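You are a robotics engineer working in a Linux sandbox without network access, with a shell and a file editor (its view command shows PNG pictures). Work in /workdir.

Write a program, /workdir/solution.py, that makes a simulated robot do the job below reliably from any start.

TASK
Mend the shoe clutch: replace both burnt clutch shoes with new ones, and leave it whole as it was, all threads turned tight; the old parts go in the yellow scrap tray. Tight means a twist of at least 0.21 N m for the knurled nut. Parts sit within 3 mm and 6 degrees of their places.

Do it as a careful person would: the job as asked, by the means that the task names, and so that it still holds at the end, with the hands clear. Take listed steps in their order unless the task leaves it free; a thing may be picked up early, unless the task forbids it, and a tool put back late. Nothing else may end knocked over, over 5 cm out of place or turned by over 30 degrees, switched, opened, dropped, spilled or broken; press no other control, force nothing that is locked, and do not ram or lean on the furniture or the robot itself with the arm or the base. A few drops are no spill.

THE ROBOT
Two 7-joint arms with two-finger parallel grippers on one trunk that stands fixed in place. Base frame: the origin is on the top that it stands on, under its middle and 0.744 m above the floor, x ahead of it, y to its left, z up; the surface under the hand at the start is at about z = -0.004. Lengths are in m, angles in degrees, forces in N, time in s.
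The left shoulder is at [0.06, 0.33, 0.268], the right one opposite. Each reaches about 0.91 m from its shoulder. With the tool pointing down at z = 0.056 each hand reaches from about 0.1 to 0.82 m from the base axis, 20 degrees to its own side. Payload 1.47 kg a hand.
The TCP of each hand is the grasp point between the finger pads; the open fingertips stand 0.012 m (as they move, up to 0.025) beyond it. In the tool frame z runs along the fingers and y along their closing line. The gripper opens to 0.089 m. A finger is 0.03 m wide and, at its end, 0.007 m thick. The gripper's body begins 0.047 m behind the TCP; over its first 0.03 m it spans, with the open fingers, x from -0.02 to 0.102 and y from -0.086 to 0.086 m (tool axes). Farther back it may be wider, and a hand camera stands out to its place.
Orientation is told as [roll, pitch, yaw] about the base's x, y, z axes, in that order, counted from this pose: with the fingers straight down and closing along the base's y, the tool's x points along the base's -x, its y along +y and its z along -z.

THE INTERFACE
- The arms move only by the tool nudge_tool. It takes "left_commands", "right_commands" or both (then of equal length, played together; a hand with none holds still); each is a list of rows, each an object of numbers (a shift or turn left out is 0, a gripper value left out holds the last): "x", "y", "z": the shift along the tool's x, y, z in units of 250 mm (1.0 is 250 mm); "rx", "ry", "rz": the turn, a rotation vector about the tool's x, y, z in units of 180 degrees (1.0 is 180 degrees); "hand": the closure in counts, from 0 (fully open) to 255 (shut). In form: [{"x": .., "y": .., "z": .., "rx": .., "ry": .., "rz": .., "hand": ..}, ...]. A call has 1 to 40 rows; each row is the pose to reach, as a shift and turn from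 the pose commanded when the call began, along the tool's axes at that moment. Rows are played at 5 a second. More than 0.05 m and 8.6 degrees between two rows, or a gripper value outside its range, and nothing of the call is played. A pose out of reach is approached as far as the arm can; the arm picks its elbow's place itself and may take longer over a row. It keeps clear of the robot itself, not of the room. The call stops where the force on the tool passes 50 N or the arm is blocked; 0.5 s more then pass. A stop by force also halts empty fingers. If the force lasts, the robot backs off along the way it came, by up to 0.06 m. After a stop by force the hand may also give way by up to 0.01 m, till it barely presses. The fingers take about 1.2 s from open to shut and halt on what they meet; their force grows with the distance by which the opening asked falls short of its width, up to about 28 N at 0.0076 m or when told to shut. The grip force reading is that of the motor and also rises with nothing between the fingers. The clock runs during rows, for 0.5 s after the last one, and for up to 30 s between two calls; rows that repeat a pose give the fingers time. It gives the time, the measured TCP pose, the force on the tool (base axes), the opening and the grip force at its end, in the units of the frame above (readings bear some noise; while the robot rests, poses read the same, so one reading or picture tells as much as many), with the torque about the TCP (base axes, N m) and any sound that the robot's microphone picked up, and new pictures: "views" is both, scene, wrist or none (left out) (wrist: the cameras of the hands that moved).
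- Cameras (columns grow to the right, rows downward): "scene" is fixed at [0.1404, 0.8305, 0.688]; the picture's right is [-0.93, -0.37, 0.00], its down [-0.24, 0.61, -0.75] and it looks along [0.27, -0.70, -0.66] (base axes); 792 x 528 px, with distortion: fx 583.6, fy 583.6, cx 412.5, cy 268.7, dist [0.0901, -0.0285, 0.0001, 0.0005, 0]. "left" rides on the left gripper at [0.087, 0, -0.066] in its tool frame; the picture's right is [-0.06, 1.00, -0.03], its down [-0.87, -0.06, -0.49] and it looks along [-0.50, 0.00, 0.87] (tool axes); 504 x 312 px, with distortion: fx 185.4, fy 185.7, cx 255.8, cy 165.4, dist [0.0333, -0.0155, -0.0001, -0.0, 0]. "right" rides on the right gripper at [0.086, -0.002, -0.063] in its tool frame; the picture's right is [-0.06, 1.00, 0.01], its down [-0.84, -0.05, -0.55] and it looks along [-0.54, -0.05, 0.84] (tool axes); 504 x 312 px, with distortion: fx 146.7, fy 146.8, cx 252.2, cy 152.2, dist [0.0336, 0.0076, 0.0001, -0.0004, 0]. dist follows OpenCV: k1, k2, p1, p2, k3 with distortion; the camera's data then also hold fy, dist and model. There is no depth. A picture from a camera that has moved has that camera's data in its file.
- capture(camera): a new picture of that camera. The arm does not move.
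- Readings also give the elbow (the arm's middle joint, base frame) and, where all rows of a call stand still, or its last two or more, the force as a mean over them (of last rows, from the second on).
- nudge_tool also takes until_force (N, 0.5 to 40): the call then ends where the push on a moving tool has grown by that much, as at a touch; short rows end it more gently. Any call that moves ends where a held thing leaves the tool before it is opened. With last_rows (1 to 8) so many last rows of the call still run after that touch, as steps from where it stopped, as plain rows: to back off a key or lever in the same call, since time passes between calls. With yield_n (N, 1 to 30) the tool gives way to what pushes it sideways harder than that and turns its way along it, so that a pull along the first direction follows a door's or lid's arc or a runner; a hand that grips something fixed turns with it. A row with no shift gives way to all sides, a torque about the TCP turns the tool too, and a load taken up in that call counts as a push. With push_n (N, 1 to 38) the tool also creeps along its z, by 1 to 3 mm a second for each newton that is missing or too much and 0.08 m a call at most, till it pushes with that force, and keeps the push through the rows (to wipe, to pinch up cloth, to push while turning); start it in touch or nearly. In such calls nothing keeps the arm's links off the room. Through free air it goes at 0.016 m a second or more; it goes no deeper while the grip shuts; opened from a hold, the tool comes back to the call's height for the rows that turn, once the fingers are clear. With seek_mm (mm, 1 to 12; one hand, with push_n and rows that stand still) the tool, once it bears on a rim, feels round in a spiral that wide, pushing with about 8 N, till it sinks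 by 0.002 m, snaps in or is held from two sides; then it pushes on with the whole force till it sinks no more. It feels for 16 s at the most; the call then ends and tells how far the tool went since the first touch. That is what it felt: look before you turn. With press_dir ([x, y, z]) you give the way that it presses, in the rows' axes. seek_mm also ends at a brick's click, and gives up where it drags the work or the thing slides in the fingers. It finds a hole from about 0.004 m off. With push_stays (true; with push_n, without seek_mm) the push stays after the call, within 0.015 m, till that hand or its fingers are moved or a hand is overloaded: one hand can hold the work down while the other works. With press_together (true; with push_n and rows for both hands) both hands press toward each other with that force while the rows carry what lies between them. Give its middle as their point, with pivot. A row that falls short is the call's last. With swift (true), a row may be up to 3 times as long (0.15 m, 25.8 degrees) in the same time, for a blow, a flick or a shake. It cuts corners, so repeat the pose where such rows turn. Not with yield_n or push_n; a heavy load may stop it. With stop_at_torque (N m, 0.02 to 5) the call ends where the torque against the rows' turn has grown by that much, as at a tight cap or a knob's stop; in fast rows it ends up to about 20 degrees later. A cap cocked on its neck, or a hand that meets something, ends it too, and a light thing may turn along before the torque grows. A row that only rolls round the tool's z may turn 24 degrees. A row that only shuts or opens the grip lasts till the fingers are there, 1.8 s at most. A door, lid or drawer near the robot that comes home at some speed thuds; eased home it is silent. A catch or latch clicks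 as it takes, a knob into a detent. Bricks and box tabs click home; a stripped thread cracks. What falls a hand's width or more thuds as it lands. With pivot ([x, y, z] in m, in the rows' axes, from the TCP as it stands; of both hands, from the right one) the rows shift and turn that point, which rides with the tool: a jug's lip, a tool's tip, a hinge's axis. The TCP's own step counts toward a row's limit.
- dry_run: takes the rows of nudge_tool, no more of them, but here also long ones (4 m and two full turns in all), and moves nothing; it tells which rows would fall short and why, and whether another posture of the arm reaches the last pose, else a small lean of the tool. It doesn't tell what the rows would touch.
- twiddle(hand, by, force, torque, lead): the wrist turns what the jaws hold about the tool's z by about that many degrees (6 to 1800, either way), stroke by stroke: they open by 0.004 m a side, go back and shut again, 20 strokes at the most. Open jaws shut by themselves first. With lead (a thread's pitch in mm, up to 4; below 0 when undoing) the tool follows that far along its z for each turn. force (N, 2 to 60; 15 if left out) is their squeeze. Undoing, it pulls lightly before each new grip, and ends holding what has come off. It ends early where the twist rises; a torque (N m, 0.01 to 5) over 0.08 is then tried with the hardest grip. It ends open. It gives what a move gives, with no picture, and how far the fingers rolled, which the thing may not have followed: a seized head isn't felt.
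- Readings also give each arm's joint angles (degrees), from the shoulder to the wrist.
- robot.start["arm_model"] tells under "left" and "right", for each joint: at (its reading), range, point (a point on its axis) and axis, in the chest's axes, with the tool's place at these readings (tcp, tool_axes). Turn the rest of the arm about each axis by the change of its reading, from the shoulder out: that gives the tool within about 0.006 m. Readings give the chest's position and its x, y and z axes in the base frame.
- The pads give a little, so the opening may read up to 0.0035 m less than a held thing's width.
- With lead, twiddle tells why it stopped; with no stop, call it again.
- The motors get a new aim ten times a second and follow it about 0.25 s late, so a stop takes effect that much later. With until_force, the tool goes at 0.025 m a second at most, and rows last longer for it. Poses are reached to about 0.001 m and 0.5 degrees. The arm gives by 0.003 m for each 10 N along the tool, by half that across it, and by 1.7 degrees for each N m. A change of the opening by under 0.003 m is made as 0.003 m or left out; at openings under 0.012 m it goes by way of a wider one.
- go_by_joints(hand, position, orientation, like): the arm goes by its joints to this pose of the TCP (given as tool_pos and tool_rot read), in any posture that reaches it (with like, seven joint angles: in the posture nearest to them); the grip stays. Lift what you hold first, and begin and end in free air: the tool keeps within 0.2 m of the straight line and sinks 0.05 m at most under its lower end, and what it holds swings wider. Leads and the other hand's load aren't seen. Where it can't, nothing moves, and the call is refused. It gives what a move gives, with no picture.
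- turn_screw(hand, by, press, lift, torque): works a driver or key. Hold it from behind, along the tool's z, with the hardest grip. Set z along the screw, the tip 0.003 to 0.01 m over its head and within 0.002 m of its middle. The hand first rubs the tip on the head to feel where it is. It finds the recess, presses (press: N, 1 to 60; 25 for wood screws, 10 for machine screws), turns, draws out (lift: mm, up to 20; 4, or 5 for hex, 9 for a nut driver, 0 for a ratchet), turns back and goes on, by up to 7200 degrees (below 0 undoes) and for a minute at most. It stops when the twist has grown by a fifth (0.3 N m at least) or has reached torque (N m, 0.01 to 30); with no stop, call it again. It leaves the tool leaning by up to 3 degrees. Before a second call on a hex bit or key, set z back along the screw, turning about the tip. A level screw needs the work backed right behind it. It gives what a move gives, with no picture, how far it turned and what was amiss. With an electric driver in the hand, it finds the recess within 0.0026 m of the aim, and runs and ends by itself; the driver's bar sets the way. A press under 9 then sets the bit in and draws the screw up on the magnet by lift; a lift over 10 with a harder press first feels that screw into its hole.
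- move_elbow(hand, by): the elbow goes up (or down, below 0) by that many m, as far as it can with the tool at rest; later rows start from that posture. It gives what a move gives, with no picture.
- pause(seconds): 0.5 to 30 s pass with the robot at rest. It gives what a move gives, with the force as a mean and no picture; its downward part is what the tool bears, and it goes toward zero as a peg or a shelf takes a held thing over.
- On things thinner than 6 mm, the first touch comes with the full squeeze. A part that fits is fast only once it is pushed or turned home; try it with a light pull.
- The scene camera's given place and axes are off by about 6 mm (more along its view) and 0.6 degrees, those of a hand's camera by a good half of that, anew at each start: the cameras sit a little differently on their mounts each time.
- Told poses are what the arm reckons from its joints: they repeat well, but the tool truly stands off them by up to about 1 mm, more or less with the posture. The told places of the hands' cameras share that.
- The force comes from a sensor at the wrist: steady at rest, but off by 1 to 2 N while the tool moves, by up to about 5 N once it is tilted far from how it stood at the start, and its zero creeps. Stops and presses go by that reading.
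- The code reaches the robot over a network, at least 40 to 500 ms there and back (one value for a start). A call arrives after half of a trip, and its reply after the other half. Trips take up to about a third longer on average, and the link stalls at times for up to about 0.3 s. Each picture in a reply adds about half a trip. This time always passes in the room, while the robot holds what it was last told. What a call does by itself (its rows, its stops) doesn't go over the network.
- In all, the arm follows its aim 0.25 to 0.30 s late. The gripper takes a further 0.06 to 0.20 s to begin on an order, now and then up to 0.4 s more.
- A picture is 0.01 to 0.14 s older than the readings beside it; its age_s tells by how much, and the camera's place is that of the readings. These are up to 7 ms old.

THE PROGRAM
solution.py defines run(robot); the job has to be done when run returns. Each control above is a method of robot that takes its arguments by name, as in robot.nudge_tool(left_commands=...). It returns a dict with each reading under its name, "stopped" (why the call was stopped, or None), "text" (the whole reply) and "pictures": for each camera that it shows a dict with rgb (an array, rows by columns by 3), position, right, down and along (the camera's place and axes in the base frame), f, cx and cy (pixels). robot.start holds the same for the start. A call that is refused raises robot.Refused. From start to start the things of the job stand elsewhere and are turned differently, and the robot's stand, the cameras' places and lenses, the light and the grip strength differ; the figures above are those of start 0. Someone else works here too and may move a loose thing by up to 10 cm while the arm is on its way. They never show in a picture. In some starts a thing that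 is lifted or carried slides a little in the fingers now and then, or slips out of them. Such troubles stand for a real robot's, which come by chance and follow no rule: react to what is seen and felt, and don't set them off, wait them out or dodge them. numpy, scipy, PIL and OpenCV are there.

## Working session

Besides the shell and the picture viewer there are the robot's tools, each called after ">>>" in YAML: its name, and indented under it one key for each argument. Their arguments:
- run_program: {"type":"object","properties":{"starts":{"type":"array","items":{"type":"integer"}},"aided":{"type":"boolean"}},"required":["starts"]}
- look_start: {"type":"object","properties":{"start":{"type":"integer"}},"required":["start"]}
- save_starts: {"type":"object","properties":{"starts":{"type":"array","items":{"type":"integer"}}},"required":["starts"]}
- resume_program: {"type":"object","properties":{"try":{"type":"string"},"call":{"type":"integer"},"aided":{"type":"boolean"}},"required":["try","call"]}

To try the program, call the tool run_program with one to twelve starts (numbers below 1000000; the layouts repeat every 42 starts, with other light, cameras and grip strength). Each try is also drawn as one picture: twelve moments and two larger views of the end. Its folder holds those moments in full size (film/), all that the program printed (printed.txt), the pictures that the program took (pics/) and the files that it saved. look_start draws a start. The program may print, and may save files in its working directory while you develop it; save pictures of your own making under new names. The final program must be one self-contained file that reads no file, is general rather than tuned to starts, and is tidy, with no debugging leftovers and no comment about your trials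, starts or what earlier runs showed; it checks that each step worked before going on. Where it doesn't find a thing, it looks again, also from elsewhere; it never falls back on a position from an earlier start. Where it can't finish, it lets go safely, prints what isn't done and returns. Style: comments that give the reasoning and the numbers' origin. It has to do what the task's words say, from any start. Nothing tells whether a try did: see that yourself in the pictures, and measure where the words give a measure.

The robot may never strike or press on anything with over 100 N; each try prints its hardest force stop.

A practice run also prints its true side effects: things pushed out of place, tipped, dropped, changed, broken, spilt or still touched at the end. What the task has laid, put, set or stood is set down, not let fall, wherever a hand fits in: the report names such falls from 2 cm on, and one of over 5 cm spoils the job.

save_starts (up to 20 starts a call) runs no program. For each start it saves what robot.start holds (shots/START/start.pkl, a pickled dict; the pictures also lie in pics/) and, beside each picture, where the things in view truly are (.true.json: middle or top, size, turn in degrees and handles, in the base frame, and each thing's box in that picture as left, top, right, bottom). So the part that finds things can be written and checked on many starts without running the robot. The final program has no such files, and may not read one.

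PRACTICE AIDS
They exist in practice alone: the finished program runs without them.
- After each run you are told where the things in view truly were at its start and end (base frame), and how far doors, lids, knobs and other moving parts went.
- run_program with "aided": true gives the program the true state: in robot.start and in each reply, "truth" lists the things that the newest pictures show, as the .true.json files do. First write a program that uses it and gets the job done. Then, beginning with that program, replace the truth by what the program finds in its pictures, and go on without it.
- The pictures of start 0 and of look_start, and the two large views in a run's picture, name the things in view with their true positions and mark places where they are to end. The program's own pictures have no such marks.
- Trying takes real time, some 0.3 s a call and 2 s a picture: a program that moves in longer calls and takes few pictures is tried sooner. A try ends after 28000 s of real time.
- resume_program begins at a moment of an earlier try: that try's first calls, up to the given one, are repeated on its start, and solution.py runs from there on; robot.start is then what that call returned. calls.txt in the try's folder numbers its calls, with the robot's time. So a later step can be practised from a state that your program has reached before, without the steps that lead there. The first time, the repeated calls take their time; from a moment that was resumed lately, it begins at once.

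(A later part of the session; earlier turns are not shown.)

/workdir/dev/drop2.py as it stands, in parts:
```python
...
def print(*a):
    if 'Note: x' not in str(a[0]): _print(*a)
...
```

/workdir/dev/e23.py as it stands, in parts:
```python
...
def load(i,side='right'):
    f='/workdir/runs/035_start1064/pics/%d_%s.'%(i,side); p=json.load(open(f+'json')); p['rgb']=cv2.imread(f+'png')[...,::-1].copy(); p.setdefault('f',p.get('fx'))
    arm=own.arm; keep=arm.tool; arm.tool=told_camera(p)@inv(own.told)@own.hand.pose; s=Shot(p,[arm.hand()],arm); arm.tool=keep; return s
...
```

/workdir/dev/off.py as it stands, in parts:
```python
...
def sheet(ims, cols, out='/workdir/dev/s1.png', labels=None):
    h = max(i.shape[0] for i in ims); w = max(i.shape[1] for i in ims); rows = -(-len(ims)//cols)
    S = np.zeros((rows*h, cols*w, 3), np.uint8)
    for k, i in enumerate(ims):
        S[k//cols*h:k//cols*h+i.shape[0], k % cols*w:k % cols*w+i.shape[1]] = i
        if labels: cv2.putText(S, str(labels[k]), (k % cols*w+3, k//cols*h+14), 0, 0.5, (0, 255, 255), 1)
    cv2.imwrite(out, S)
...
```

>>> run_program:
  starts: [1072,1073,1074,1075,1076,1077,1078,1079,1080,1081,1082,1083]

```text
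start 1072: the program ran to its end; ended at 770 s after 370 calls; force stops 0; side effects: none; picture: runs/038_start1072/film.png
truly, at the start (base frame, m): side plate middle [0.324, 0.208, 0.059], turned -103.0 degrees; clutch drum middle [0.325, 0.209, 0.058], turned -103.0 degrees; relined clutch shoe middle [0.271, 0.12, 0.009], turned 52.0 degrees; relined clutch shoe middle [0.312, -0.063, 0.009], turned -29.0 degrees; relined clutch shoe middle [0.291, 0.216, 0.043], turned 167.0 degrees; knurled nut middle [0.325, 0.209, 0.088], turned -103.0 degrees; burnt clutch shoe middle [0.348, 0.233, 0.043], turned 47.0 degrees; yellow scrap tray top [0.371, 0.476, 0.003], turned -118.0 degrees; yellow scrap tray middle [0.371, 0.476, 0.013], turned -118.0 degrees; leaflet middle [0.523, 0.032, 0.131], turned -99.0 degrees; wheel hood middle [0.223, -0.27, 0.07], turned -75.0 degrees
truly, at the end (base frame, m): side plate middle [0.325, 0.209, 0.059], turned -103.0 degrees; clutch drum middle [0.325, 0.209, 0.058], turned -103.0 degrees; knurled nut middle [0.325, 0.209, 0.088], turned -48.0 degrees; burnt clutch shoe middle [0.393, 0.466, 0.013], turned -28.0 degrees; burnt clutch shoe middle [0.35, 0.488, 0.013], turned -28.0 degrees; yellow scrap tray top [0.371, 0.476, 0.003], turned -118.0 degrees; yellow scrap tray middle [0.371, 0.476, 0.013], turned -118.0 degrees; tool rest middle [0.311, -0.36, 0.038], turned -75.0 degrees; wheel hood middle [0.223, -0.27, 0.07], turned -75.0 degrees; peg holder middle [0.296, -0.307, 0.016], turned -75.0 degrees; leaflet middle [0.447, -0.691, 0.131], turned -103.0 degrees
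The nut took 0.34 N m.
The clutch is mended.

start 1073: the program ran to its end; ended at 884 s after 375 calls; force stops 0; side effects: none; picture: runs/038_start1073/film.png
truly, at the start (base frame, m): side plate middle [0.2, 0.264, 0.057], turned -125.0 degrees; clutch drum middle [0.201, 0.264, 0.056], turned -125.0 degrees; relined clutch shoe middle [0.16, 0.43, 0.007], turned 113.0 degrees; relined clutch shoe middle [-0.021, 0.118, 0.007], turned 33.0 degrees; knurled nut middle [0.201, 0.264, 0.086], turned -125.0 degrees; yellow scrap tray top [0.352, 0.516, 0.001], turned -107.0 degrees; yellow scrap tray middle [0.352, 0.516, 0.011], turned -107.0 degrees
truly, at the end (base frame, m): side plate middle [0.086, 0.175, 0.003], turned -110.0 degrees; clutch drum middle [0.119, 0.05, 0.02], turned -99.0 degrees; relined clutch shoe middle [0.518, 0.355, 0.016], turned 130.0 degrees; relined clutch shoe middle [-0.021, 0.118, 0.007], turned 33.0 degrees; relined clutch shoe middle [0.172, 0.284, 0.041], turned 145.0 degrees; knurled nut middle [0.178, 0.131, 0.003], turned 23.0 degrees; burnt clutch shoe middle [0.323, 0.524, 0.011], turned -16.0 degrees; burnt clutch shoe middle [0.374, 0.507, 0.011], turned -16.0 degrees; yellow scrap tray top [0.352, 0.516, 0.001], turned -107.0 degrees; yellow scrap tray middle [0.352, 0.516, 0.011], turned -107.0 degrees; leaflet middle [0.39, 0.102, 0.129], turned -109.0 degrees
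Note: the burnt shoe slipped out of the fingers; looking for it.
Stopped: there is no place for the new shoe. Not done: fit the new shoes, put back the side plate, put back the drum, tighten the nut, check the tray.

start 1074: the program ran to its end; ended at 808 s after 375 calls; force stops 0; side effects: none; picture: runs/038_start1074/film.png
truly, at the start (base frame, m): side plate middle [0.269, 0.125, 0.055], turned -95.0 degrees; clutch drum middle [0.269, 0.125, 0.054], turned -95.0 degrees; relined clutch shoe middle [0.243, 0.012, 0.005], turned 7.0 degrees; relined clutch shoe middle [0.168, 0.204, 0.005], turned 0.0 degrees; relined clutch shoe middle [0.235, 0.129, 0.039], turned 175.0 degrees; knurled nut middle [0.269, 0.125, 0.084], turned -95.0 degrees; burnt clutch shoe middle [0.289, 0.153, 0.039], turned 55.0 degrees; yellow scrap tray top [0.287, 0.443, -0.001], turned -109.0 degrees; leaflet middle [0.51, 0.205, 0.127], turned -106.0 degrees; yellow scrap tray middle [0.287, 0.443, 0.009], turned -109.0 degrees; wheel hood middle [0.228, -0.303, 0.066], turned -45.0 degrees
truly, at the end (base frame, m): side plate middle [0.269, 0.125, 0.055], turned -95.0 degrees; clutch drum middle [0.27, 0.125, 0.054], turned -96.0 degrees; knurled nut middle [0.269, 0.125, 0.084], turned 46.0 degrees; burnt clutch shoe middle [0.31, 0.436, 0.009], turned -19.0 degrees; burnt clutch shoe middle [0.263, 0.452, 0.009], turned -19.0 degrees; yellow scrap tray top [0.287, 0.443, -0.001], turned -109.0 degrees; yellow scrap tray middle [0.287, 0.443, 0.009], turned -109.0 degrees; leaflet middle [0.51, 0.205, 0.127], turned -106.0 degrees; tool rest middle [0.349, -0.337, 0.034], turned -45.0 degrees; wheel hood middle [0.228, -0.303, 0.066],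 turned -45.0 degrees; peg holder middle [0.31, -0.298, 0.012], turned -45.0 degrees
Note: the drum slipped out of the fingers; looking for it.
The nut took 0.37 N m.
The clutch is mended.

start 1075: the program ran to its end; ended at 820 s after 372 calls; force stops 0; side effects: none; picture: runs/038_start1075/film.png
truly, at the start (base frame, m): side plate middle [0.306, 0.116, 0.055], turned -102.0 degrees; clutch drum middle [0.306, 0.116, 0.054], turned -102.0 degrees; relined clutch shoe middle [0.221, 0.163, 0.005], turned 31.0 degrees; relined clutch shoe middle [0.359, -0.041, 0.005], turned -47.0 degrees; relined clutch shoe middle [0.272, 0.124, 0.039], turned 168.0 degrees; knurled nut middle [0.306, 0.116, 0.084], turned -102.0 degrees; burnt clutch shoe middle [0.317, 0.084, 0.039], turned -72.0 degrees; burnt clutch shoe middle [0.329, 0.141, 0.039], turned 48.0 degrees; yellow scrap tray top [0.337, 0.427, -0.001], turned -109.0 degrees; leaflet middle [0.568, -0.028, 0.127], turned -95.0 degrees; yellow scrap tray middle [0.337, 0.427, 0.009], turned -109.0 degrees
truly, at the end (base frame, m): side plate middle [0.306, 0.117, 0.055], turned -102.0 degrees; clutch drum middle [0.306, 0.117, 0.054], turned -102.0 degrees; relined clutch shoe middle [0.317, 0.083, 0.039], turned -72.0 degrees; relined clutch shoe middle [0.33, 0.143, 0.039], turned 48.0 degrees; knurled nut middle [0.306, 0.116, 0.084], turned -51.0 degrees; burnt clutch shoe middle [0.361, 0.42, 0.009], turned 161.0 degrees; burnt clutch shoe middle [0.316, 0.435, 0.009], turned 162.0 degrees; yellow scrap tray top [0.337, 0.427, -0.001], turned -109.0 degrees; yellow scrap tray middle [0.337, 0.427, 0.009], turned -109.0 degrees; wheel hood middle [0.29, -0.319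, 0.067], turned -128.0 degrees; tool rest middle [0.27, -0.443, 0.034], turned -128.0 degrees; peg holder middle [0.304, -0.4, 0.012], turned -128.0 degrees
The nut took 0.35 N m.
The clutch is mended.

start 1076: the program ran to its end; ended at 72 s after 37 calls; force stops 0; side effects: none; picture: runs/038_start1076/film.png
truly, at the start (base frame, m): side plate middle [-0.035, -1.084, 0.061], turned 99.0 degrees; clutch drum middle [-0.035, -1.084, 0.059], turned 99.0 degrees; relined clutch shoe middle [-0.138, -0.987, 0.01], turned -168.0 degrees; relined clutch shoe middle [0.062, -1.009, 0.01], turned -88.0 degrees; knurled nut middle [-0.035, -1.084, 0.09], turned 99.0 degrees; yellow scrap tray top [0.003, -1.36, 0.004], turned 118.0 degrees
truly, at the end (base frame, m): side plate middle [-0.035, -1.084, 0.061], turned 99.0 degrees; clutch drum middle [-0.035, -1.084, 0.059], turned 99.0 degrees; relined clutch shoe middle [-0.138, -0.987, 0.01], turned -168.0 degrees; relined clutch shoe middle [0.062, -1.009, 0.01], turned -88.0 degrees; relined clutch shoe middle [-0.001, -1.079, 0.044], turned 9.0 degrees; knurled nut middle [-0.035, -1.084, 0.09], turned 99.0 degrees; yellow scrap tray top [0.003, -1.36, 0.004], turned 118.0 degrees; leaflet middle [-0.291, -1.028, 0.133], turned 109.0 degrees; wheel hood middle [-0.101, -0.689, 0.072], turned 122.0 degrees
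Stopped: not to be seen: the yellow tray. Not done: find the parts, undo the nut, take off the drum, find the side plate, take off the side plate, find the burnt shoes, lay the burnt shoes in the tray, fit the new shoes, put back the side plate, put back the drum, tighten the nut, check the tray.

start 1077: the program ran to its end; ended at 998 s after 431 calls; force stops 0; side effects: none; picture: runs/038_start1077/film.png
truly, at the start (base frame, m): side plate middle [0.216, 0.298, 0.056], turned -82.0 degrees; clutch drum middle [0.216, 0.299, 0.054], turned -82.0 degrees; relined clutch shoe middle [0.148, 0.09, 0.005], turned -46.0 degrees; relined clutch shoe middle [0.319, 0.164, 0.005], turned -31.0 degrees; knurled nut middle [0.216, 0.299, 0.085], turned -82.0 degrees; yellow scrap tray top [0.139, 0.584, -0.001], turned -68.0 degrees; wheel hood middle [0.291, -0.103, 0.067], turned -133.0 degrees; yellow scrap tray middle [0.139, 0.584, 0.009], turned -68.0 degrees; tool rest middle [0.26, -0.226, 0.035], turned -133.0 degrees; peg holder middle [0.297, -0.185, 0.012], turned -133.0 degrees
truly, at the end (base frame, m): side plate middle [0.216, 0.299, 0.056], turned -81.0 degrees; clutch drum middle [0.217, 0.299, 0.054], turned -82.0 degrees; relined clutch shoe middle [0.23, 0.331, 0.039], turned 68.0 degrees; knurled nut middle [0.216, 0.299, 0.085], turned 37.0 degrees; burnt clutch shoe middle [0.117, 0.575, 0.009], turned 22.0 degrees; burnt clutch shoe middle [0.161, 0.593, 0.009], turned 22.0 degrees; yellow scrap tray top [0.14, 0.584, -0.001], turned -68.0 degrees; yellow scrap tray middle [0.14, 0.584, 0.009], turned -68.0 degrees; tool rest middle [0.26, -0.226, 0.035], turned -133.0 degrees; leaflet middle [0.654, -0.496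, 0.128], turned -82.0 degrees; wheel hood middle [0.291, -0.103, 0.067], turned -133.0 degrees
Note: the side plate slipped out of the fingers; looking for it.
The nut took 0.39 N m.
The clutch is mended.

start 1078: the program ran to its end; ended at 827 s after 378 calls; force stops 0; side effects: none; picture: runs/038_start1078/film.png
truly, at the start (base frame, m): side plate middle [0.281, 0.209, 0.052], turned -140.0 degrees; clutch drum middle [0.281, 0.209, 0.051], turned -140.0 degrees; relined clutch shoe middle [0.033, 0.123, 0.002], turned -77.0 degrees; relined clutch shoe middle [0.137, 0.205, 0.002], turned -56.0 degrees; relined clutch shoe middle [0.259, 0.235, 0.036], turned 130.0 degrees; knurled nut middle [0.281, 0.209, 0.081], turned -140.0 degrees; yellow scrap tray top [0.49, 0.437, -0.004], turned -140.0 degrees; leaflet middle [0.338, 0.0, 0.124], turned -146.0 degrees; yellow scrap tray middle [0.49, 0.437, 0.006], turned -140.0 degrees
truly, at the end (base frame, m): side plate middle [0.281, 0.209, 0.052], turned -140.0 degrees; clutch drum middle [0.281, 0.209, 0.051], turned -139.0 degrees; relined clutch shoe middle [0.269, 0.176, 0.036], turned -110.0 degrees; knurled nut middle [0.281, 0.209, 0.081], turned -2.0 degrees; burnt clutch shoe middle [0.505, 0.419, 0.006], turned -50.0 degrees; burnt clutch shoe middle [0.472, 0.458, 0.006], turned -50.0 degrees; yellow scrap tray top [0.49, 0.437, -0.004], turned -140.0 degrees; yellow scrap tray middle [0.49, 0.437, 0.006], turned -140.0 degrees; leaflet middle [0.338, 0.0, 0.124], turned -146.0 degrees
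The nut took 0.32 N m.
The clutch is mended.

start 1079: the program ran to its end; ended at 845 s after 405 calls; force stops 0; side effects: none; picture: runs/038_start1079/film.png
truly, at the start (base frame, m): side plate middle [0.325, 0.212, 0.054], turned -102.0 degrees; clutch drum middle [0.326, 0.212, 0.053], turned -102.0 degrees; relined clutch shoe middle [0.197, 0.127, 0.004], turned 42.0 degrees; relined clutch shoe middle [0.307, -0.026, 0.004], turned 139.0 degrees; relined clutch shoe middle [0.291, 0.219, 0.038], turned 168.0 degrees; knurled nut middle [0.326, 0.212, 0.083], turned -102.0 degrees; yellow scrap tray top [0.355, 0.519, -0.002], turned -112.0 degrees; leaflet middle [0.601, 0.037, 0.126], turned -104.0 degrees; yellow scrap tray middle [0.355, 0.519, 0.008], turned -112.0 degrees
truly, at the end (base frame, m): side plate middle [0.325, 0.212, 0.054], turned -103.0 degrees; clutch drum middle [0.326, 0.212, 0.053], turned -101.0 degrees; knurled nut middle [0.326, 0.212, 0.083], turned -23.0 degrees; burnt clutch shoe middle [0.333, 0.53, 0.008], turned -22.0 degrees; burnt clutch shoe middle [0.379, 0.509, 0.008], turned 159.0 degrees; yellow scrap tray top [0.355, 0.519, -0.002], turned -112.0 degrees; yellow scrap tray middle [0.355, 0.519, 0.008], turned -112.0 degrees; leaflet middle [0.461, -0.686, 0.126], turned -102.0 degrees; tool rest middle [0.232, -0.349, 0.033], turned -99.0 degrees; wheel hood middle [0.188, -0.23, 0.066], turned -99.0 degrees
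Note: the new shoe slipped out of the fingers; looking for it.
The nut took 0.30 N m.
The clutch is mended.

start 1080: the program ran to its end; ended at 893 s after 399 calls; force stops 0; side effects: none; picture: runs/038_start1080/film.png
truly, at the start (base frame, m): side plate middle [0.249, 0.145, 0.056], turned -136.0 degrees; clutch drum middle [0.249, 0.145, 0.055], turned -136.0 degrees; relined clutch shoe middle [0.156, 0.07, 0.005], turned 153.0 degrees; relined clutch shoe middle [-0.094, 0.068, 0.005], turned 29.0 degrees; knurled nut middle [0.249, 0.145, 0.085], turned -136.0 degrees; burnt clutch shoe middle [0.24, 0.113, 0.039], turned -106.0 degrees; burnt clutch shoe middle [0.282, 0.153, 0.039], turned 14.0 degrees; yellow scrap tray top [0.472, 0.357, -0.001], turned -142.0 degrees; leaflet middle [0.449, -0.045, 0.128], turned -130.0 degrees; yellow scrap tray middle [0.472, 0.357, 0.009], turned -142.0 degrees
truly, at the end (base frame, m): side plate middle [0.249, 0.146, 0.056], turned -136.0 degrees; clutch drum middle [0.25, 0.145, 0.055], turned -135.0 degrees; relined clutch shoe middle [0.284, 0.154, 0.039], turned 15.0 degrees; relined clutch shoe middle [0.24, 0.111, 0.039], turned -105.0 degrees; relined clutch shoe middle [0.225, 0.17, 0.039], turned 134.0 degrees; knurled nut middle [0.249, 0.145, 0.085], turned -89.0 degrees; burnt clutch shoe middle [0.486, 0.343, 0.009], turned -52.0 degrees; burnt clutch shoe middle [0.457, 0.378, 0.009], turned -52.0 degrees; yellow scrap tray top [0.473, 0.357, -0.001], turned -142.0 degrees; yellow scrap tray middle [0.473, 0.357, 0.009], turned -142.0 degrees; leaflet middle [0.449, -0.045, 0.128], turned -130.0 degrees
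Note: the drum slipped out of the fingers; looking for it.
The nut took 0.33 N m.
The clutch is mended.

start 1081: the program ran to its end; ended at 900 s after 387 calls; force stops 0; side effects: none; picture: runs/038_start1081/film.png
truly, at the start (base frame, m): side plate middle [0.216, 0.252, 0.057], turned -78.0 degrees; clutch drum middle [0.216, 0.253, 0.056], turned -78.0 degrees; relined clutch shoe middle [0.287, 0.06, 0.007], turned 32.0 degrees; relined clutch shoe middle [0.187, 0.002, 0.007], turned -174.0 degrees; knurled nut middle [0.216, 0.253, 0.086], turned -78.0 degrees; burnt clutch shoe middle [0.239, 0.228, 0.041], turned -48.0 degrees; burnt clutch shoe middle [0.226, 0.285, 0.041], turned 72.0 degrees; wheel hood middle [0.351, -0.193, 0.069], turned -77.0 degrees; leaflet middle [0.433, 0.293, 0.129], turned -67.0 degrees; peg holder middle [0.423, -0.233, 0.014], turned -77.0 degrees; tool rest middle [0.436, -0.286, 0.036], turned -77.0 degrees; yellow scrap tray middle [0.15, 0.531, 0.011], turned -70.0 degrees
truly, at the end (base frame, m): side plate middle [0.215, 0.252, 0.057], turned -78.0 degrees; clutch drum middle [0.216, 0.253, 0.056], turned -83.0 degrees; relined clutch shoe middle [0.24, 0.226, 0.041], turned -48.0 degrees; knurled nut middle [0.216, 0.253, 0.086], turned 39.0 degrees; burnt clutch shoe middle [0.171, 0.54, 0.011], turned 19.0 degrees; burnt clutch shoe middle [0.124, 0.522, 0.011], turned 20.0 degrees; yellow scrap tray top [0.15, 0.531, 0.001], turned -70.0 degrees; yellow scrap tray middle [0.15, 0.531, 0.011], turned -70.0 degrees; tool rest middle [0.436, -0.286, 0.036], turned -77.0 degrees; leaflet middle [0.433, 0.293, 0.129], turned -67.0 degrees; wheel hood middle [0.351, -0.193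, 0.069], turned -77.0 degrees; peg holder middle [0.423, -0.233, 0.014], turned -77.0 degrees
The nut took 0.34 N m.
The clutch is mended.

start 1082: the program ran to its end; ended at 822 s after 375 calls; force stops 0; side effects: none; picture: runs/038_start1082/film.png
truly, at the start (base frame, m): side plate middle [0.265, 0.144, 0.057], turned -80.0 degrees; clutch drum middle [0.266, 0.144, 0.056], turned -80.0 degrees; relined clutch shoe middle [0.164, 0.053, 0.006], turned 111.0 degrees; relined clutch shoe middle [0.196, -0.218, 0.006], turned 96.0 degrees; knurled nut middle [0.266, 0.144, 0.086], turned -80.0 degrees; burnt clutch shoe middle [0.277, 0.175, 0.04], turned 70.0 degrees; yellow scrap tray top [0.196, 0.419, 0.0], turned -71.0 degrees; yellow scrap tray middle [0.196, 0.419, 0.01], turned -71.0 degrees; leaflet middle [0.549, 0.11, 0.129], turned -98.0 degrees; wheel hood middle [0.375, -0.295, 0.068], turned -81.0 degrees
truly, at the end (base frame, m): side plate middle [0.266, 0.144, 0.057], turned -80.0 degrees; clutch drum middle [0.266, 0.144, 0.056], turned -81.0 degrees; relined clutch shoe middle [0.278, 0.177, 0.04], turned 70.0 degrees; relined clutch shoe middle [0.231, 0.138, 0.04], turned -170.0 degrees; knurled nut middle [0.266, 0.144, 0.086], turned 4.0 degrees; burnt clutch shoe middle [0.172, 0.41, 0.01], turned 19.0 degrees; burnt clutch shoe middle [0.218, 0.427, 0.01], turned 20.0 degrees; yellow scrap tray top [0.197, 0.42, 0.0], turned -71.0 degrees; yellow scrap tray middle [0.197, 0.42, 0.01], turned -71.0 degrees; leaflet middle [0.549, 0.11, 0.129], turned -98.0 degrees
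The nut took 0.31 N m.
The clutch is mended.

start 1083: the program ran to its end; ended at 869 s after 412 calls; force stops 0; side effects: none; picture: runs/038_start1083/film.png
truly, at the start (base frame, m): side plate middle [0.195, 0.275, 0.058], turned -80.0 degrees; clutch drum middle [0.195, 0.275, 0.057], turned -80.0 degrees; relined clutch shoe middle [0.207, 0.039, 0.007], turned 3.0 degrees; relined clutch shoe middle [0.237, 0.16, 0.007], turned -84.0 degrees; knurled nut middle [0.195, 0.275, 0.087], turned -80.0 degrees; burnt clutch shoe middle [0.206, 0.307, 0.041], turned 70.0 degrees; leaflet middle [0.46, 0.336, 0.13], turned -100.0 degrees; wheel hood middle [0.277, -0.226, 0.069], turned -32.0 degrees; tool rest middle [0.403, -0.232, 0.037], turned -32.0 degrees; yellow scrap tray middle [0.118, 0.58, 0.011], turned -70.0 degrees
truly, at the end (base frame, m): side plate middle [0.194, 0.275, 0.058], turned -80.0 degrees; clutch drum middle [0.196, 0.276, 0.057], turned -80.0 degrees; relined clutch shoe middle [0.206, 0.308, 0.041], turned 71.0 degrees; knurled nut middle [0.195, 0.275, 0.087], turned 31.0 degrees; burnt clutch shoe middle [0.139, 0.589, 0.011], turned 21.0 degrees; burnt clutch shoe middle [0.093, 0.57, 0.011], turned 20.0 degrees; yellow scrap tray top [0.118, 0.58, 0.001], turned -70.0 degrees; yellow scrap tray middle [0.118, 0.58, 0.011], turned -70.0 degrees; wheel hood middle [0.277, -0.226, 0.069], turned -32.0 degrees; tool rest middle [0.403, -0.232, 0.037], turned -32.0 degrees; leaflet middle [0.661, -0.504, 0.13], turned -80.0 degrees; peg holder middle [0.357, -0.203, 0.014], turned -32.0 degrees
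The nut took 0.34 N m.
The clutch is mended.
```

View /workdir/runs/038_start1073/film.png

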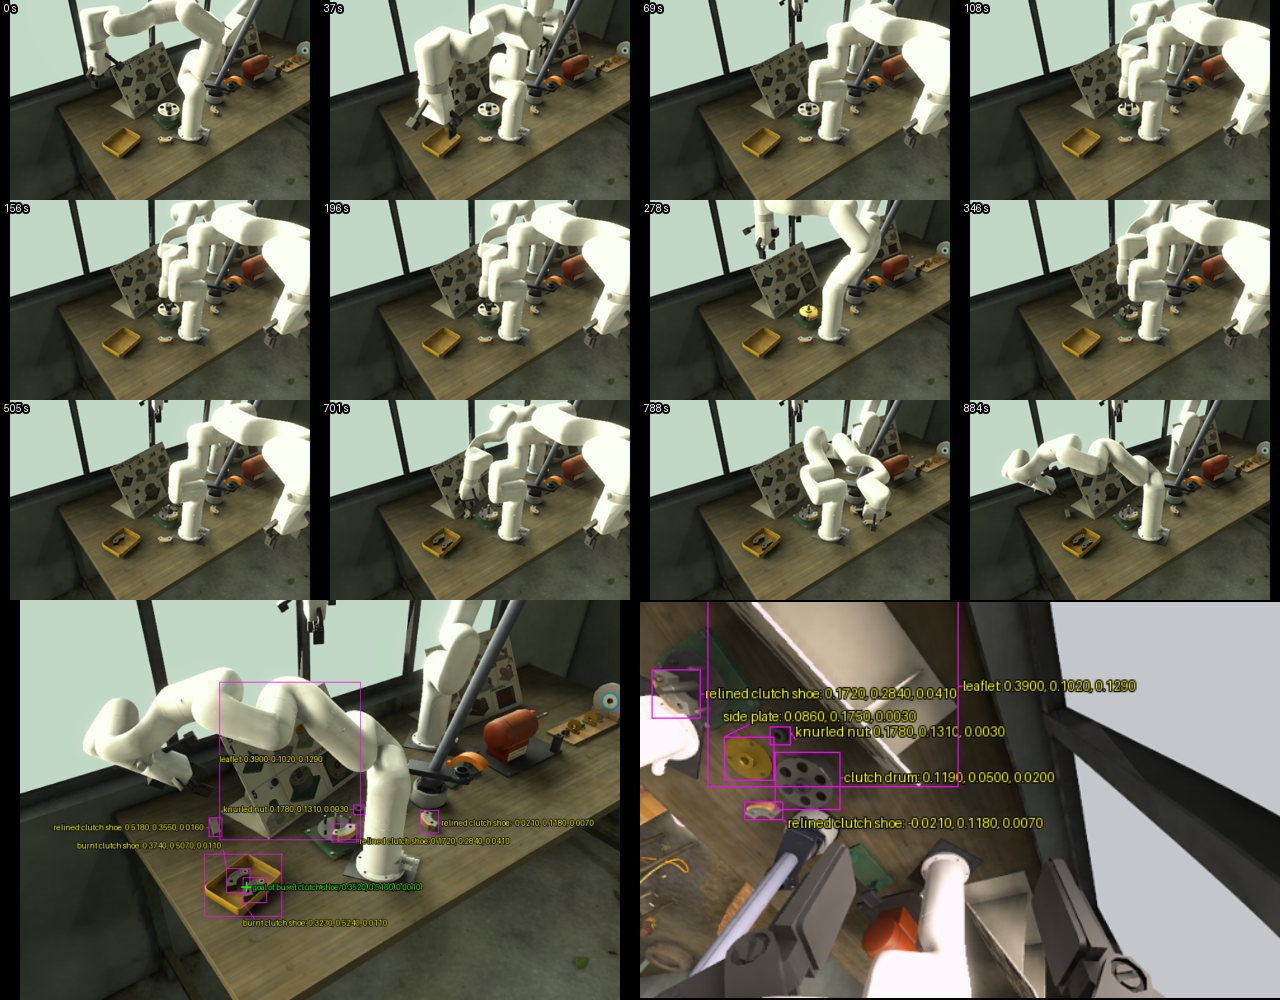

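```bash
cd /workdir; ls runs/038_start1073; tail -n 110 runs/038_start1073/calls.txt | cut -c1-170
```

```text
calls.txt
film
film.png
pics
printed.txt
solution.py
266 628.3 s nudge_tool
267 629.5 s nudge_tool
268 630.6 s nudge_tool
269 631.6 s nudge_tool
270 633.0 s nudge_tool
271 636.8 s nudge_tool
272 637.9 s go_by_joints
273 638.0 s capture
274 639.7 s nudge_tool
275 639.8 s capture
276 641.2 s nudge_tool
277 648.4 s nudge_tool
278 650.1 s nudge_tool
279 653.7 s nudge_tool
280 653.9 s capture
281 656.0 s go_by_joints
282 659.2 s go_by_joints
283 661.9 s go_by_joints
284 662.0 s capture
285 663.9 s go_by_joints
286 665.6 s go_by_joints
287 669.4 s go_by_joints
288 669.5 s capture
289 696.1 s nudge_tool
290 701.1 s go_by_joints
291 701.3 s capture
292 702.8 s nudge_tool
293 705.9 s nudge_tool
294 707.7 s nudge_tool
295 710.2 s nudge_tool
296 742.2 s go_by_joints
297 743.7 s go_by_joints
298 743.8 s capture
299 745.1 s nudge_tool
300 748.9 s nudge_tool
301 750.5 s nudge_tool
302 753.0 s nudge_tool
303 753.1 s capture
304 759.4 s nudge_tool
305 761.8 s go_by_joints
306 763.3 s go_by_joints
307 764.8 s go_by_joints
308 788.3 s go_by_joints
309 788.5 s capture
310 789.7 s nudge_tool
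311 792.5 s nudge_tool
312 794.7 s nudge_tool
313 797.2 s nudge_tool
314 803.0 s go_by_joints
315 805.8 s go_by_joints
316 807.2 s go_by_joints
317 807.4 s capture
318 809.8 s nudge_tool
319 809.9 s capture
320 811.4 s nudge_tool
321 811.5 s capture
322 813.0 s nudge_tool
323 816.4 s go_by_joints
324 816.5 s capture
325 818.3 s nudge_tool
326 818.4 s capture
327 819.8 s nudge_tool
328 820.0 s capture
329 821.4 s nudge_tool
330 824.8 s go_by_joints
331 824.9 s capture
332 826.5 s nudge_tool
333 826.7 s capture
334 828.2 s nudge_tool
335 828.3 s capture
336 829.8 s nudge_tool
337 833.2 s go_by_joints
338 833.3 s capture
339 835.0 s nudge_tool
340 835.1 s capture
341 836.5 s nudge_tool
342 836.6 s capture
343 838.1 s nudge_tool
344 841.5 s go_by_joints
345 841.6 s capture
346 843.3 s nudge_tool
347 843.4 s capture
348 844.9 s nudge_tool
349 845.1 s capture
350 846.5 s nudge_tool
351 850.2 s go_by_joints
352 850.3 s capture
353 852.0 s nudge_tool
354 852.1 s capture
355 853.5 s nudge_tool
356 853.7 s capture
357 855.1 s nudge_tool
358 858.5 s go_by_joints
359 858.6 s capture
360 860.2 s nudge_tool
361 860.4 s capture
362 861.9 s nudge_tool
363 862.0 s capture
364 863.4 s nudge_tool
365 866.8 s go_by_joints
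366 866.9 s capture
367 868.5 s nudge_tool
368 868.6 s capture
369 870.2 s nudge_tool
370 870.3 s capture
371 871.8 s nudge_tool
372 874.8 s nudge_tool
373 876.4 s nudge_tool
374 882.9 s nudge_tool
375 884.1 s nudge_tool
```

```bash
cd /workdir/dev && cat pv.py; ls ../runs/038_start1073/pics | grep png | sort -n | tr '\n' ' '; python3 pv.py 038_start1073 262 273 275 280 284 288 291 298 303 309 317 319
```

```text
"""usage: pv.py RUN CALL... : sheet of the pictures of these calls -> dev/s1.png"""
import sys
exec(open('/workdir/dev/off.py').read())
L = load_run('/workdir/runs/' + sys.argv[1])
want = []
for a in sys.argv[2:]:
    if '-' in a: lo, hi = map(int, a.split('-')); want += range(lo, hi + 1)
    else: want.append(int(a))
ims, labels = [], []
for i in want:
    if i < len(L) and isinstance(L[i][2], dict):
        for c, p in L[i][2]['pictures'].items():
            im = p['rgb'][..., ::-1]
            if c == 'scene': im = cv2.resize(im, (468, 312))
            ims.append(np.ascontiguousarray(im)); labels.append(f'{i} {c}')
sheet(ims, min(3, len(ims)), labels=labels); print(labels)
000_left.png 000_right.png 000_scene.png 002_left.png 004_right.png 005_scene.png 008_left.png 014_left.png 016_left.png 019_left.png 023_right.png 025_right.png 029_left.png 032_left.png 037_right.png 042_right.png 049_right.png 123_right.png 125_right.png 131_right.png 138_right.png 146_right.png 151_right.png 157_right.png 162_right.png 166_right.png 175_right.png 181_right.png 185_right.png 190_right.png 194_left.png 202_left.png 207_left.png 212_left.png 224_right.png 228_right.png 233_left.png 242_right.png 246_right.png 251_right.png 254_right.png 259_left.png 265_left.png 267_left.png 273_left.png 275_left.png 281_left.png 283_left.png 285_left.png 288_left.png 290_left.png 292_left.png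 296_left.png 298_left.png 300_left.png 318_left.png 320_left.png 325_left.png 330_right.png 334_right.png 338_right.png 346_right.png 351_right.png 358_left.png 366_left.png 368_left.png 370_left.png 373_left.png 375_left.png 377_left.png 380_left.png 382_left.png 384_left.png 388_left.png 390_left.png 392_left.png 395_left.png 397_left.png 399_left.png 402_left.png 404_left.png 406_left.png 409_left.png 411_left.png 413_left.png 416_left.png 418_left.png 420_left.png Traceback (most recent call last):
  File "/workdir/dev/pv.py", line 4, in <module>
    L = load_run('/workdir/runs/' + sys.argv[1])
  File "<string>", line 19, in load_run
FileNotFoundError: [Errno 2] No such file or directory: '/workdir/runs/038_start1073/log.pkl'
```

```bash
cd /workdir/dev; cat > pf.py <<'E'
"""usage: pf.py RUN FILENUMBER... : sheet of these picture files (no log needed) -> dev/s1.png"""
from off import *
ims,labels=[],[]
for n in sys.argv[2:]:
    for f in glob.glob('/workdir/runs/%s/pics/%03d_*.png'%(sys.argv[1],int(n))):
        ims.append(cv2.imread(f)); labels.append(os.path.basename(f)[:-4]); j=json.load(open(f[:-3]+'json')); print(labels[-1],np.array(j['position'])*1000,np.array(j['along']))
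sheet(ims,min(3,len(ims)),labels=labels)
E
python3 pf.py 038_start1073 318 325 330 338 346 351 358 366 368 370 373 420
```

```text
318_left [340.2 333.4 150. ] [-0.75 -0.33 -0.57]
325_left [350.1 330.8 122.8] [-0.87 -0.31 -0.39]
330_right [237.1 295.2 285.1] [-0.05 -0.27 -0.96]
338_right [250.2 325.8 135.4] [ 0.47 -0.38 -0.8 ]
346_right [-178.9  153.   144.3] [ 0.43  0.28 -0.86]
351_right [-178.8  156.2  144.1] [ 0.45  0.27 -0.85]
358_left [-143.1  320.4   78.7] [ 0.11 -0.82 -0.57]
366_left [540.2 372.5 181.5] [-0.42 -0.4  -0.82]
368_left [526.3 360.1 184.8] [-0.3  -0.29 -0.91]
370_left [537.2 369.6 184.1] [-0.39 -0.36 -0.85]
373_left [540.5 373.9 182.1] [-0.41 -0.39 -0.82]
420_left [538.7 369.8 186.1] [-0.39 -0.36 -0.85]
```

View /workdir/dev/s1.png

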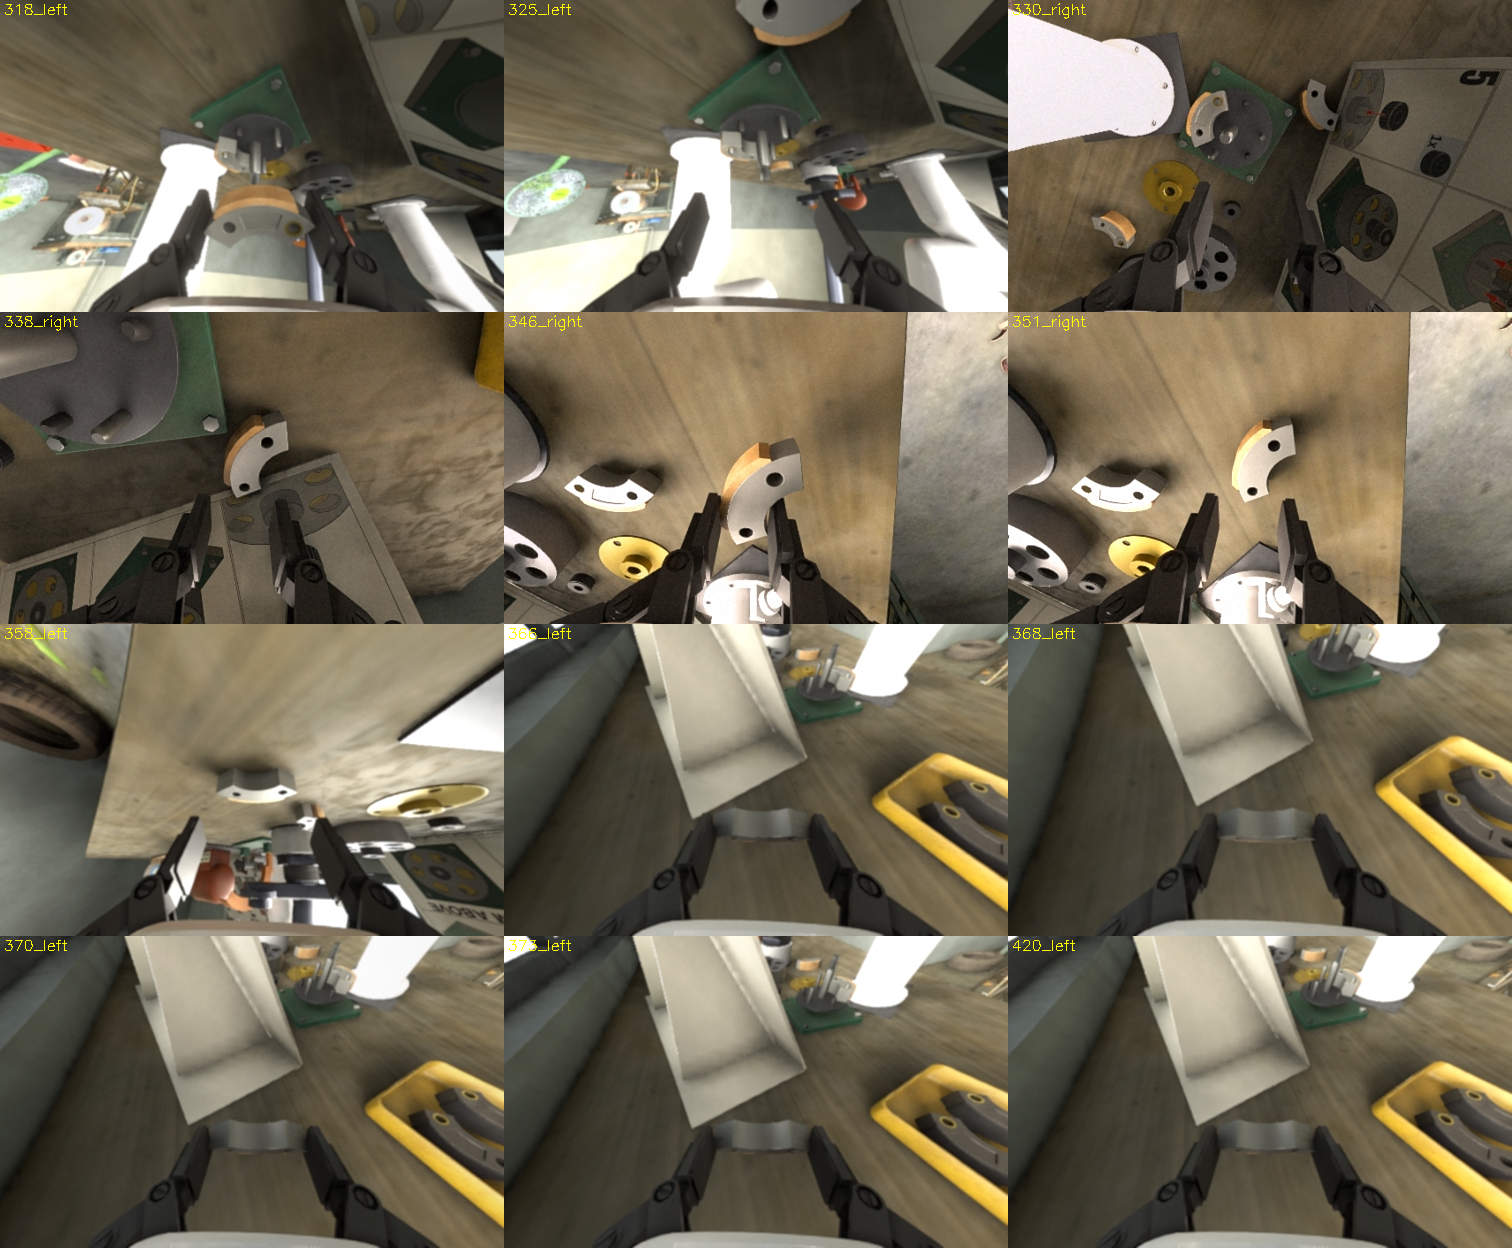

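```bash
cd /workdir && dev/build.sh dev/rec.py; sed -n 230,360p dev/src/30_arm.py; cat dev/t.py
```

```text
2226 lines


class Room:
    """The free space for one arm, with its jaws at some opening and maybe a load in them."""

    def __init__(self, arm, things, level, gap, load=None):
        self.arm, self.things, self.level, self.load = arm, things, level, load
        self.balls = hand_balls(round(gap))
        if load:  # its points get a radius under 0, since it must touch where it is set down
            shape, in_hand = load
            points = apply(in_hand, shape.points)
            self.balls = np.vstack([self.balls, np.c_[points, np.full(len(points), -2.5)]])

    def around_hand(self, tools):
        """Room round the hand at each pose: first to the robot's body, then to all else."""
        centres, radii = apply(tools, self.balls[:, :3]), self.balls[:, 3]
        distances = [np.minimum(self.arm.column.distance(centres), MAST.distance(centres)),
                     centres[..., 2] - self.level,
                     *(thing.distance(centres) for thing in self.things)]
        return (np.stack(distances, 1) - radii).min(2)

    def around_arm(self, joints):
        """The same for the links behind the hand, in each posture."""
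        _, centres, radii = self.arm.skeleton(joints)
        own, far = MAST.distance(centres), centres[:, -5:]  # only the far links can fold back
        housing = (norm(far[:, :, None] - centres[:, None, :2], axis=3) - radii[:2]).min(2)
        column = self.arm.column.distance(far)
        own[:, -5:] = np.min([own[:, -5:], column + 12, housing - 12], axis=0)
        tall = [thing for thing in self.things if thing.shape not in SMALL]
        distances = [own, centres[..., 2] - self.level - 120,  # well over all small things
                     *(thing.distance(centres) for thing in tall)]
        return (np.stack(distances, 1) - radii).min(2)

    def choose(self, options, start=None):
        """The best of the options, with the postures at its poses, or None.

        An option is (cost, poses): the hand is to pass through these poses with its last joint
        at one angle. Tight room, awkward postures and the way from the start add to its cost.
        """
        def crowding(room):
            cost = 4 * np.maximum(12 - room[:, 0], 0) + 3 * np.maximum(20 - room[:, 1:], 0).sum(1)
            return np.where(room.min(1) > 1, cost, np.inf)

        if not options:
            return None
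        stack = np.array([pose for _, poses in options for pose in poses])
        bounds = np.cumsum([0] + [len(poses) for _, poses in options])[:-1]
        costs = np.maximum.reduceat(crowding(self.around_hand(stack)), bounds)
        costs += [cost for cost, _ in options]
        best, last_joint = Choice(np.inf, None, None), np.arange(-170, 171, 2.0)
        for index in np.argsort(costs, kind="stable"):
            if costs[index] >= best.cost:
                break
            _, poses = options[index]
            joints = np.stack([self.arm.postures(pose, last_joint) for pose in poses], 1)
            total = costs[index] + self.arm.strain(joints).max(1)
            if start is not None:
                total += 0.1 * np.abs(np.nan_to_num(joints[:, 0]) - start).max(1)
            order = [i for i in np.argsort(total)[:24] if total[i] < best.cost]
            if order:
                tight = crowding(self.around_arm(joints[order].reshape(-1, 7)))
                total = total[order] + tight.reshape(len(order), -1).max(1)
                if total.min() < best.cost:
                    best = Choice(total.min(), index, joints[order[total.argmin()]])
        return best if np.isfinite(best.cost) else None

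    def around(self, joints):
        return np.hstack([self.around_hand(self.arm.skeleton(joints)[0]), self.around_arm(joints)])

    def _passable(self, a, b, allowed):
        joints = np.linspace(a, b, int(np.abs(b - a).max() / (1 if self.load else 2)) + 3)
        path = self.arm.skeleton(joints)[0][:, :3, 3]
        # go_by_joints refuses ways that stray by 200 mm or sink by 50 mm.
        strays = norm(path - np.linspace(path[0], path[-1], len(path)), axis=1).max() > 160
        sinks = min(path[0, 2], path[-1, 2]) - path[:, 2].min() > 35
        return not strays and not sinks and (self.around(joints) > allowed).all()

    def route(self, start, legs, margin, direct):
        """Postures that lead to the last of some legs by free straight joint moves, or None.

        The stations to choose from lie on those legs, over both ends and scattered between them.
        The shortest chain is checked link by link, and blocked links are struck out.
        """
        *known, goal = legs
        ends = self.around(np.array([start, goal]))
        if ends[1].min() < -3:
            return None
        allowed = np.minimum(ends.min(0) - 2, margin)
        if direct and self._passable(start, goal, allowed):
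            return [goal]
        over = [self.arm.postures(raised(self.arm.skeleton(end)[0], height), end[6:])[0]
                for height in (40, 90, 160, 240) for end in (start, goal)]
        stations = np.array([s for s in (start, goal, *over) if np.isfinite(s).all()])
        a, b = stations[CHANCE.integers(len(stations), size=(2, 400))]
        scatter = CHANCE.normal(size=(400, 7)) * CHANCE.uniform(0, 25, (400, 1))
        extra = np.vstack([*known, stations[2:], a + CHANCE.random((400, 1)) * (b - a) + scatter])
        upright = self.arm.skeleton(extra)[0][:, 2, 2] < -0.8  # a load hangs, at 37 degrees at most
        roomy = (self.around(extra) > allowed).all(1)
        usable = upright & roomy & np.isfinite(self.arm.strain(extra))
        stations = np.vstack([start, goal, extra[usable][:150]])
        links = np.abs(stations[:, None] - stations)
        links = links.max(2) + 0.3 * links.mean(2) + 45  # a call costs as long as 45 degrees of way
        links[:, 2:] += 0.3 * self.arm.strain(stations[2:])
        if self.load:  # it is carried low, so as not to fall far if it slips
            links += self.arm.skeleton(stations)[0][:, 2, 3] - self.level
        links[0, 1] = links[1, 0] = 0
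        free = set()
        for _ in range(400):
            before = dijkstra(links, indices=0, return_predecessors=True)[1]
            if before[1] < 0:
                break
            chain = [1]
            while chain[0]:
                chain.insert(0, before[chain[0]])
            for i, j in zip(chain, chain[1:]):
                if (i, j) not in free and not self._passable(stations[i], stations[j], allowed):
                    links[i, j] = links[j, i] = 0
                    break
                free.add((i, j))
            else:
                return list(stations[chain[1:]])
        return None
"""whole job on the kinematic stand-in"""
from kinsim import *
import time, traceback
S_=lambda arm: type('S',(),dict(hand=arm.hand(), arm=arm))
class Sim(Repair):
    def look(s, arm): return S_(arm)
    def track(s,*a,**k): return True
    def take_stock(s,*a,**k): return False
    def realign(s,*a): pass
    def measure_in_hand(s,*a): pass
    def measure_clutch(s): pass
    def survey(s): pass
    def undo_nut(s):
        h,st=s.grip_nut(-1); s.o+='N%d '%st; s.undone=2300; s.lift(h,s.nut); s.put(h,lambda: s.free_spots(s.nut))
    def do_up_nut(s):
        s.move(s.nut,lambda:[s.seat_of(s.nut)@frame(z=8,yaw=y) for y in range(0,360,30)]); h,st=s.grip_nut(1); s.o+='N%d '%st
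    def find_plate(s):
        s.look_round(s.base.pose,CLOSE); s.hub.pose=s.base.pose@frame(yaw=30); s.plate.pose=raised(s.hub.pose,PLATE_SEAT)
    def find_burnt_shoes(s):
        s.look_round(s.base.pose,CLOSE); s.things.remove(s.old_shoes); P=[s.hub.pose @ frame(*polar(SHOE_MIDDLE, slot, HUB_TOP), slot) for slot in SLOTS]
        s.burnt=[s.add('burnt shoe',BURNT_SHOE,p,seated=True) for p in P[:2]]; s.add('good',NEW_SHOE,P[2],seated=True); [s.note_seat(x) for x in s.burnt]
    def reach(s,h,t):
        s.robot.width=h.grip.width; s.o+='%s%s%.0f'%(t.name[0],h.arm.side[0].upper(),h.cost); return super().reach(h,t)
    def lower(s,arm,target,*a):
        s.o+='>%s '%('C' if s.at_clutch(target) else 'T' if apart(target,s.tray.pose)<40 else 'p'); arm.glide(target@inv(arm.in_hand)); return True
    def check_tray(s): pass
def names(R): return ['own','level']+[t.name for t in R.things]+['A.own','A.level']+['A.'+t.name for t in R.things if t.shape not in SMALL]
def tight(R,q,lim=14): return {n:round(float(v)) for n,v in zip(names(R),R.around(np.atleast_2d(q)).min(0)) if v<lim}
def topview(b,out='s1.png',c=None,half=400):
    c=b.base.pose[:2,3] if c is None else c; k=400/half
    g=np.stack(np.meshgrid(np.linspace(half,-half,400)+c[0],np.linspace(half,-half,400)+c[1],indexing='ij'),-1); im=np.full((400,400,3),255,np.uint8)
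    for z,col in ((250,(235,235,200)),(120,(200,200,200)),(2,(120,160,120)),(16,(60,60,200)),(40,(0,0,0))):
        P=np.concatenate([g,np.full((400,400,1),z+b.level)],-1).reshape(-1,3)
        for t in b.things+[MAST]+[a.column for a in b.arms]: im[(t.distance(P)<1).reshape(400,400)]=col
    im=cv2.resize(im,None,fx=2,fy=2,interpolation=0)
    for a,col in zip(b.arms,((255,0,0),(0,140,255))):
        B=a.limbs(a.joints).shape
        for p,r in zip(B.centres,B.radii): cv2.circle(im,(int(400-(p[1]-c[1])*k),int(400-(p[0]-c[0])*k)),int(r*k),col,1)
    cv2.imwrite(out,im)
def job(n,cls=Sim):
    t=time.time(); k,b,rest = setup(n,cls); b.o=''
    b.wall = b.add('wall', WALL, b.base.pose); [b.list_asides(a) for a in b.arms]; rest()
    try:
        for name,f in b.steps(): f()
    except Trouble as e: b.o+=' !!'+name+': '+str(e)
    print(n,b.o,'| %d calls %.0f deg %.0fs high %s'%(k.calls,k.deg,time.time()-t,[int(h) for h in sorted(k.high)[::-2] if h>150]),flush=True); return b
def why(b,thing,grips,pose=None,lim=1,top=12):
    out=[]; pose=thing.pose if pose is None else pose
    for arm in b.arms:
        for gi,g in enumerate(grips):
            R=b.room(arm,g.opening,None,[thing]); tools=np.array([b.over(pose,g)@g.tool,pose@g.tool]); h=R.around_hand(tools).min(0); N=names(R)
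            J=np.stack([arm.postures(t,np.arange(-170,171,2.)) for t in tools],1); ok=np.isfinite(arm.strain(J).max(1))
            if ok.any():
                a=R.around_arm(J[ok].reshape(-1,7)).reshape(ok.sum(),2,-1).min(1); i=a.min(1).argmax(); h=np.r_[h,a[i]]; q=J[ok][i,1].round()
            out.append((h.min() if ok.any() else h.min()-100,arm.side[0],gi,{n:round(float(v)) for n,v in zip(N,h) if v<lim},q if ok.any() else 'no posture'))
    for o in sorted(out,key=lambda o:-o[0])[:top]: print(*o[1:])
def quick(n):
    k,b,rest = setup(n,Sim); b.o=''; b.wall = b.add('wall', WALL, b.base.pose); [b.list_asides(a) for a in b.arms]; rest()
    b.look_round=lambda *a: []; b.prepare(); b.things.remove(b.drum); b.things.remove(b.nut); b.find_plate(); b.things.remove(b.plate); b.find_burnt_shoes(); del b.look_round; return b
if __name__=='__main__':
    for n in [int(a) for a in sys.argv[1:]]: job(n)
```

>>> run_program:
  starts: [1073]
  aided: true

```text
start 1073: the program ran to its end; ended at 887 s after 394 calls; force stops 0; side effects: none; picture: runs/039_start1073/film.png
truly, at the start (base frame, m): side plate middle [0.2, 0.264, 0.057], turned -125.0 degrees; clutch drum middle [0.201, 0.264, 0.056], turned -125.0 degrees; relined clutch shoe middle [0.16, 0.43, 0.007], turned 113.0 degrees; relined clutch shoe middle [-0.021, 0.118, 0.007], turned 33.0 degrees; knurled nut middle [0.201, 0.264, 0.086], turned -125.0 degrees; yellow scrap tray top [0.352, 0.516, 0.001], turned -107.0 degrees; yellow scrap tray middle [0.352, 0.516, 0.011], turned -107.0 degrees
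truly, at the end (base frame, m): side plate middle [0.2, 0.264, 0.057], turned -125.0 degrees; clutch drum middle [0.201, 0.264, 0.056], turned -124.0 degrees; knurled nut middle [0.201, 0.264, 0.086], turned 5.0 degrees; burnt clutch shoe middle [0.325, 0.522, 0.011], turned -18.0 degrees; burnt clutch shoe middle [0.375, 0.509, 0.011], turned -18.0 degrees; yellow scrap tray top [0.352, 0.516, 0.001], turned -107.0 degrees; yellow scrap tray middle [0.352, 0.516, 0.011], turned -107.0 degrees; leaflet middle [0.39, 0.102, 0.129], turned -109.0 degrees
Note: the nut slipped out of the fingers; looking for it.
Note: the nut slipped out of the fingers; looking for it.
The nut took 0.37 N m.
The clutch is mended.
```

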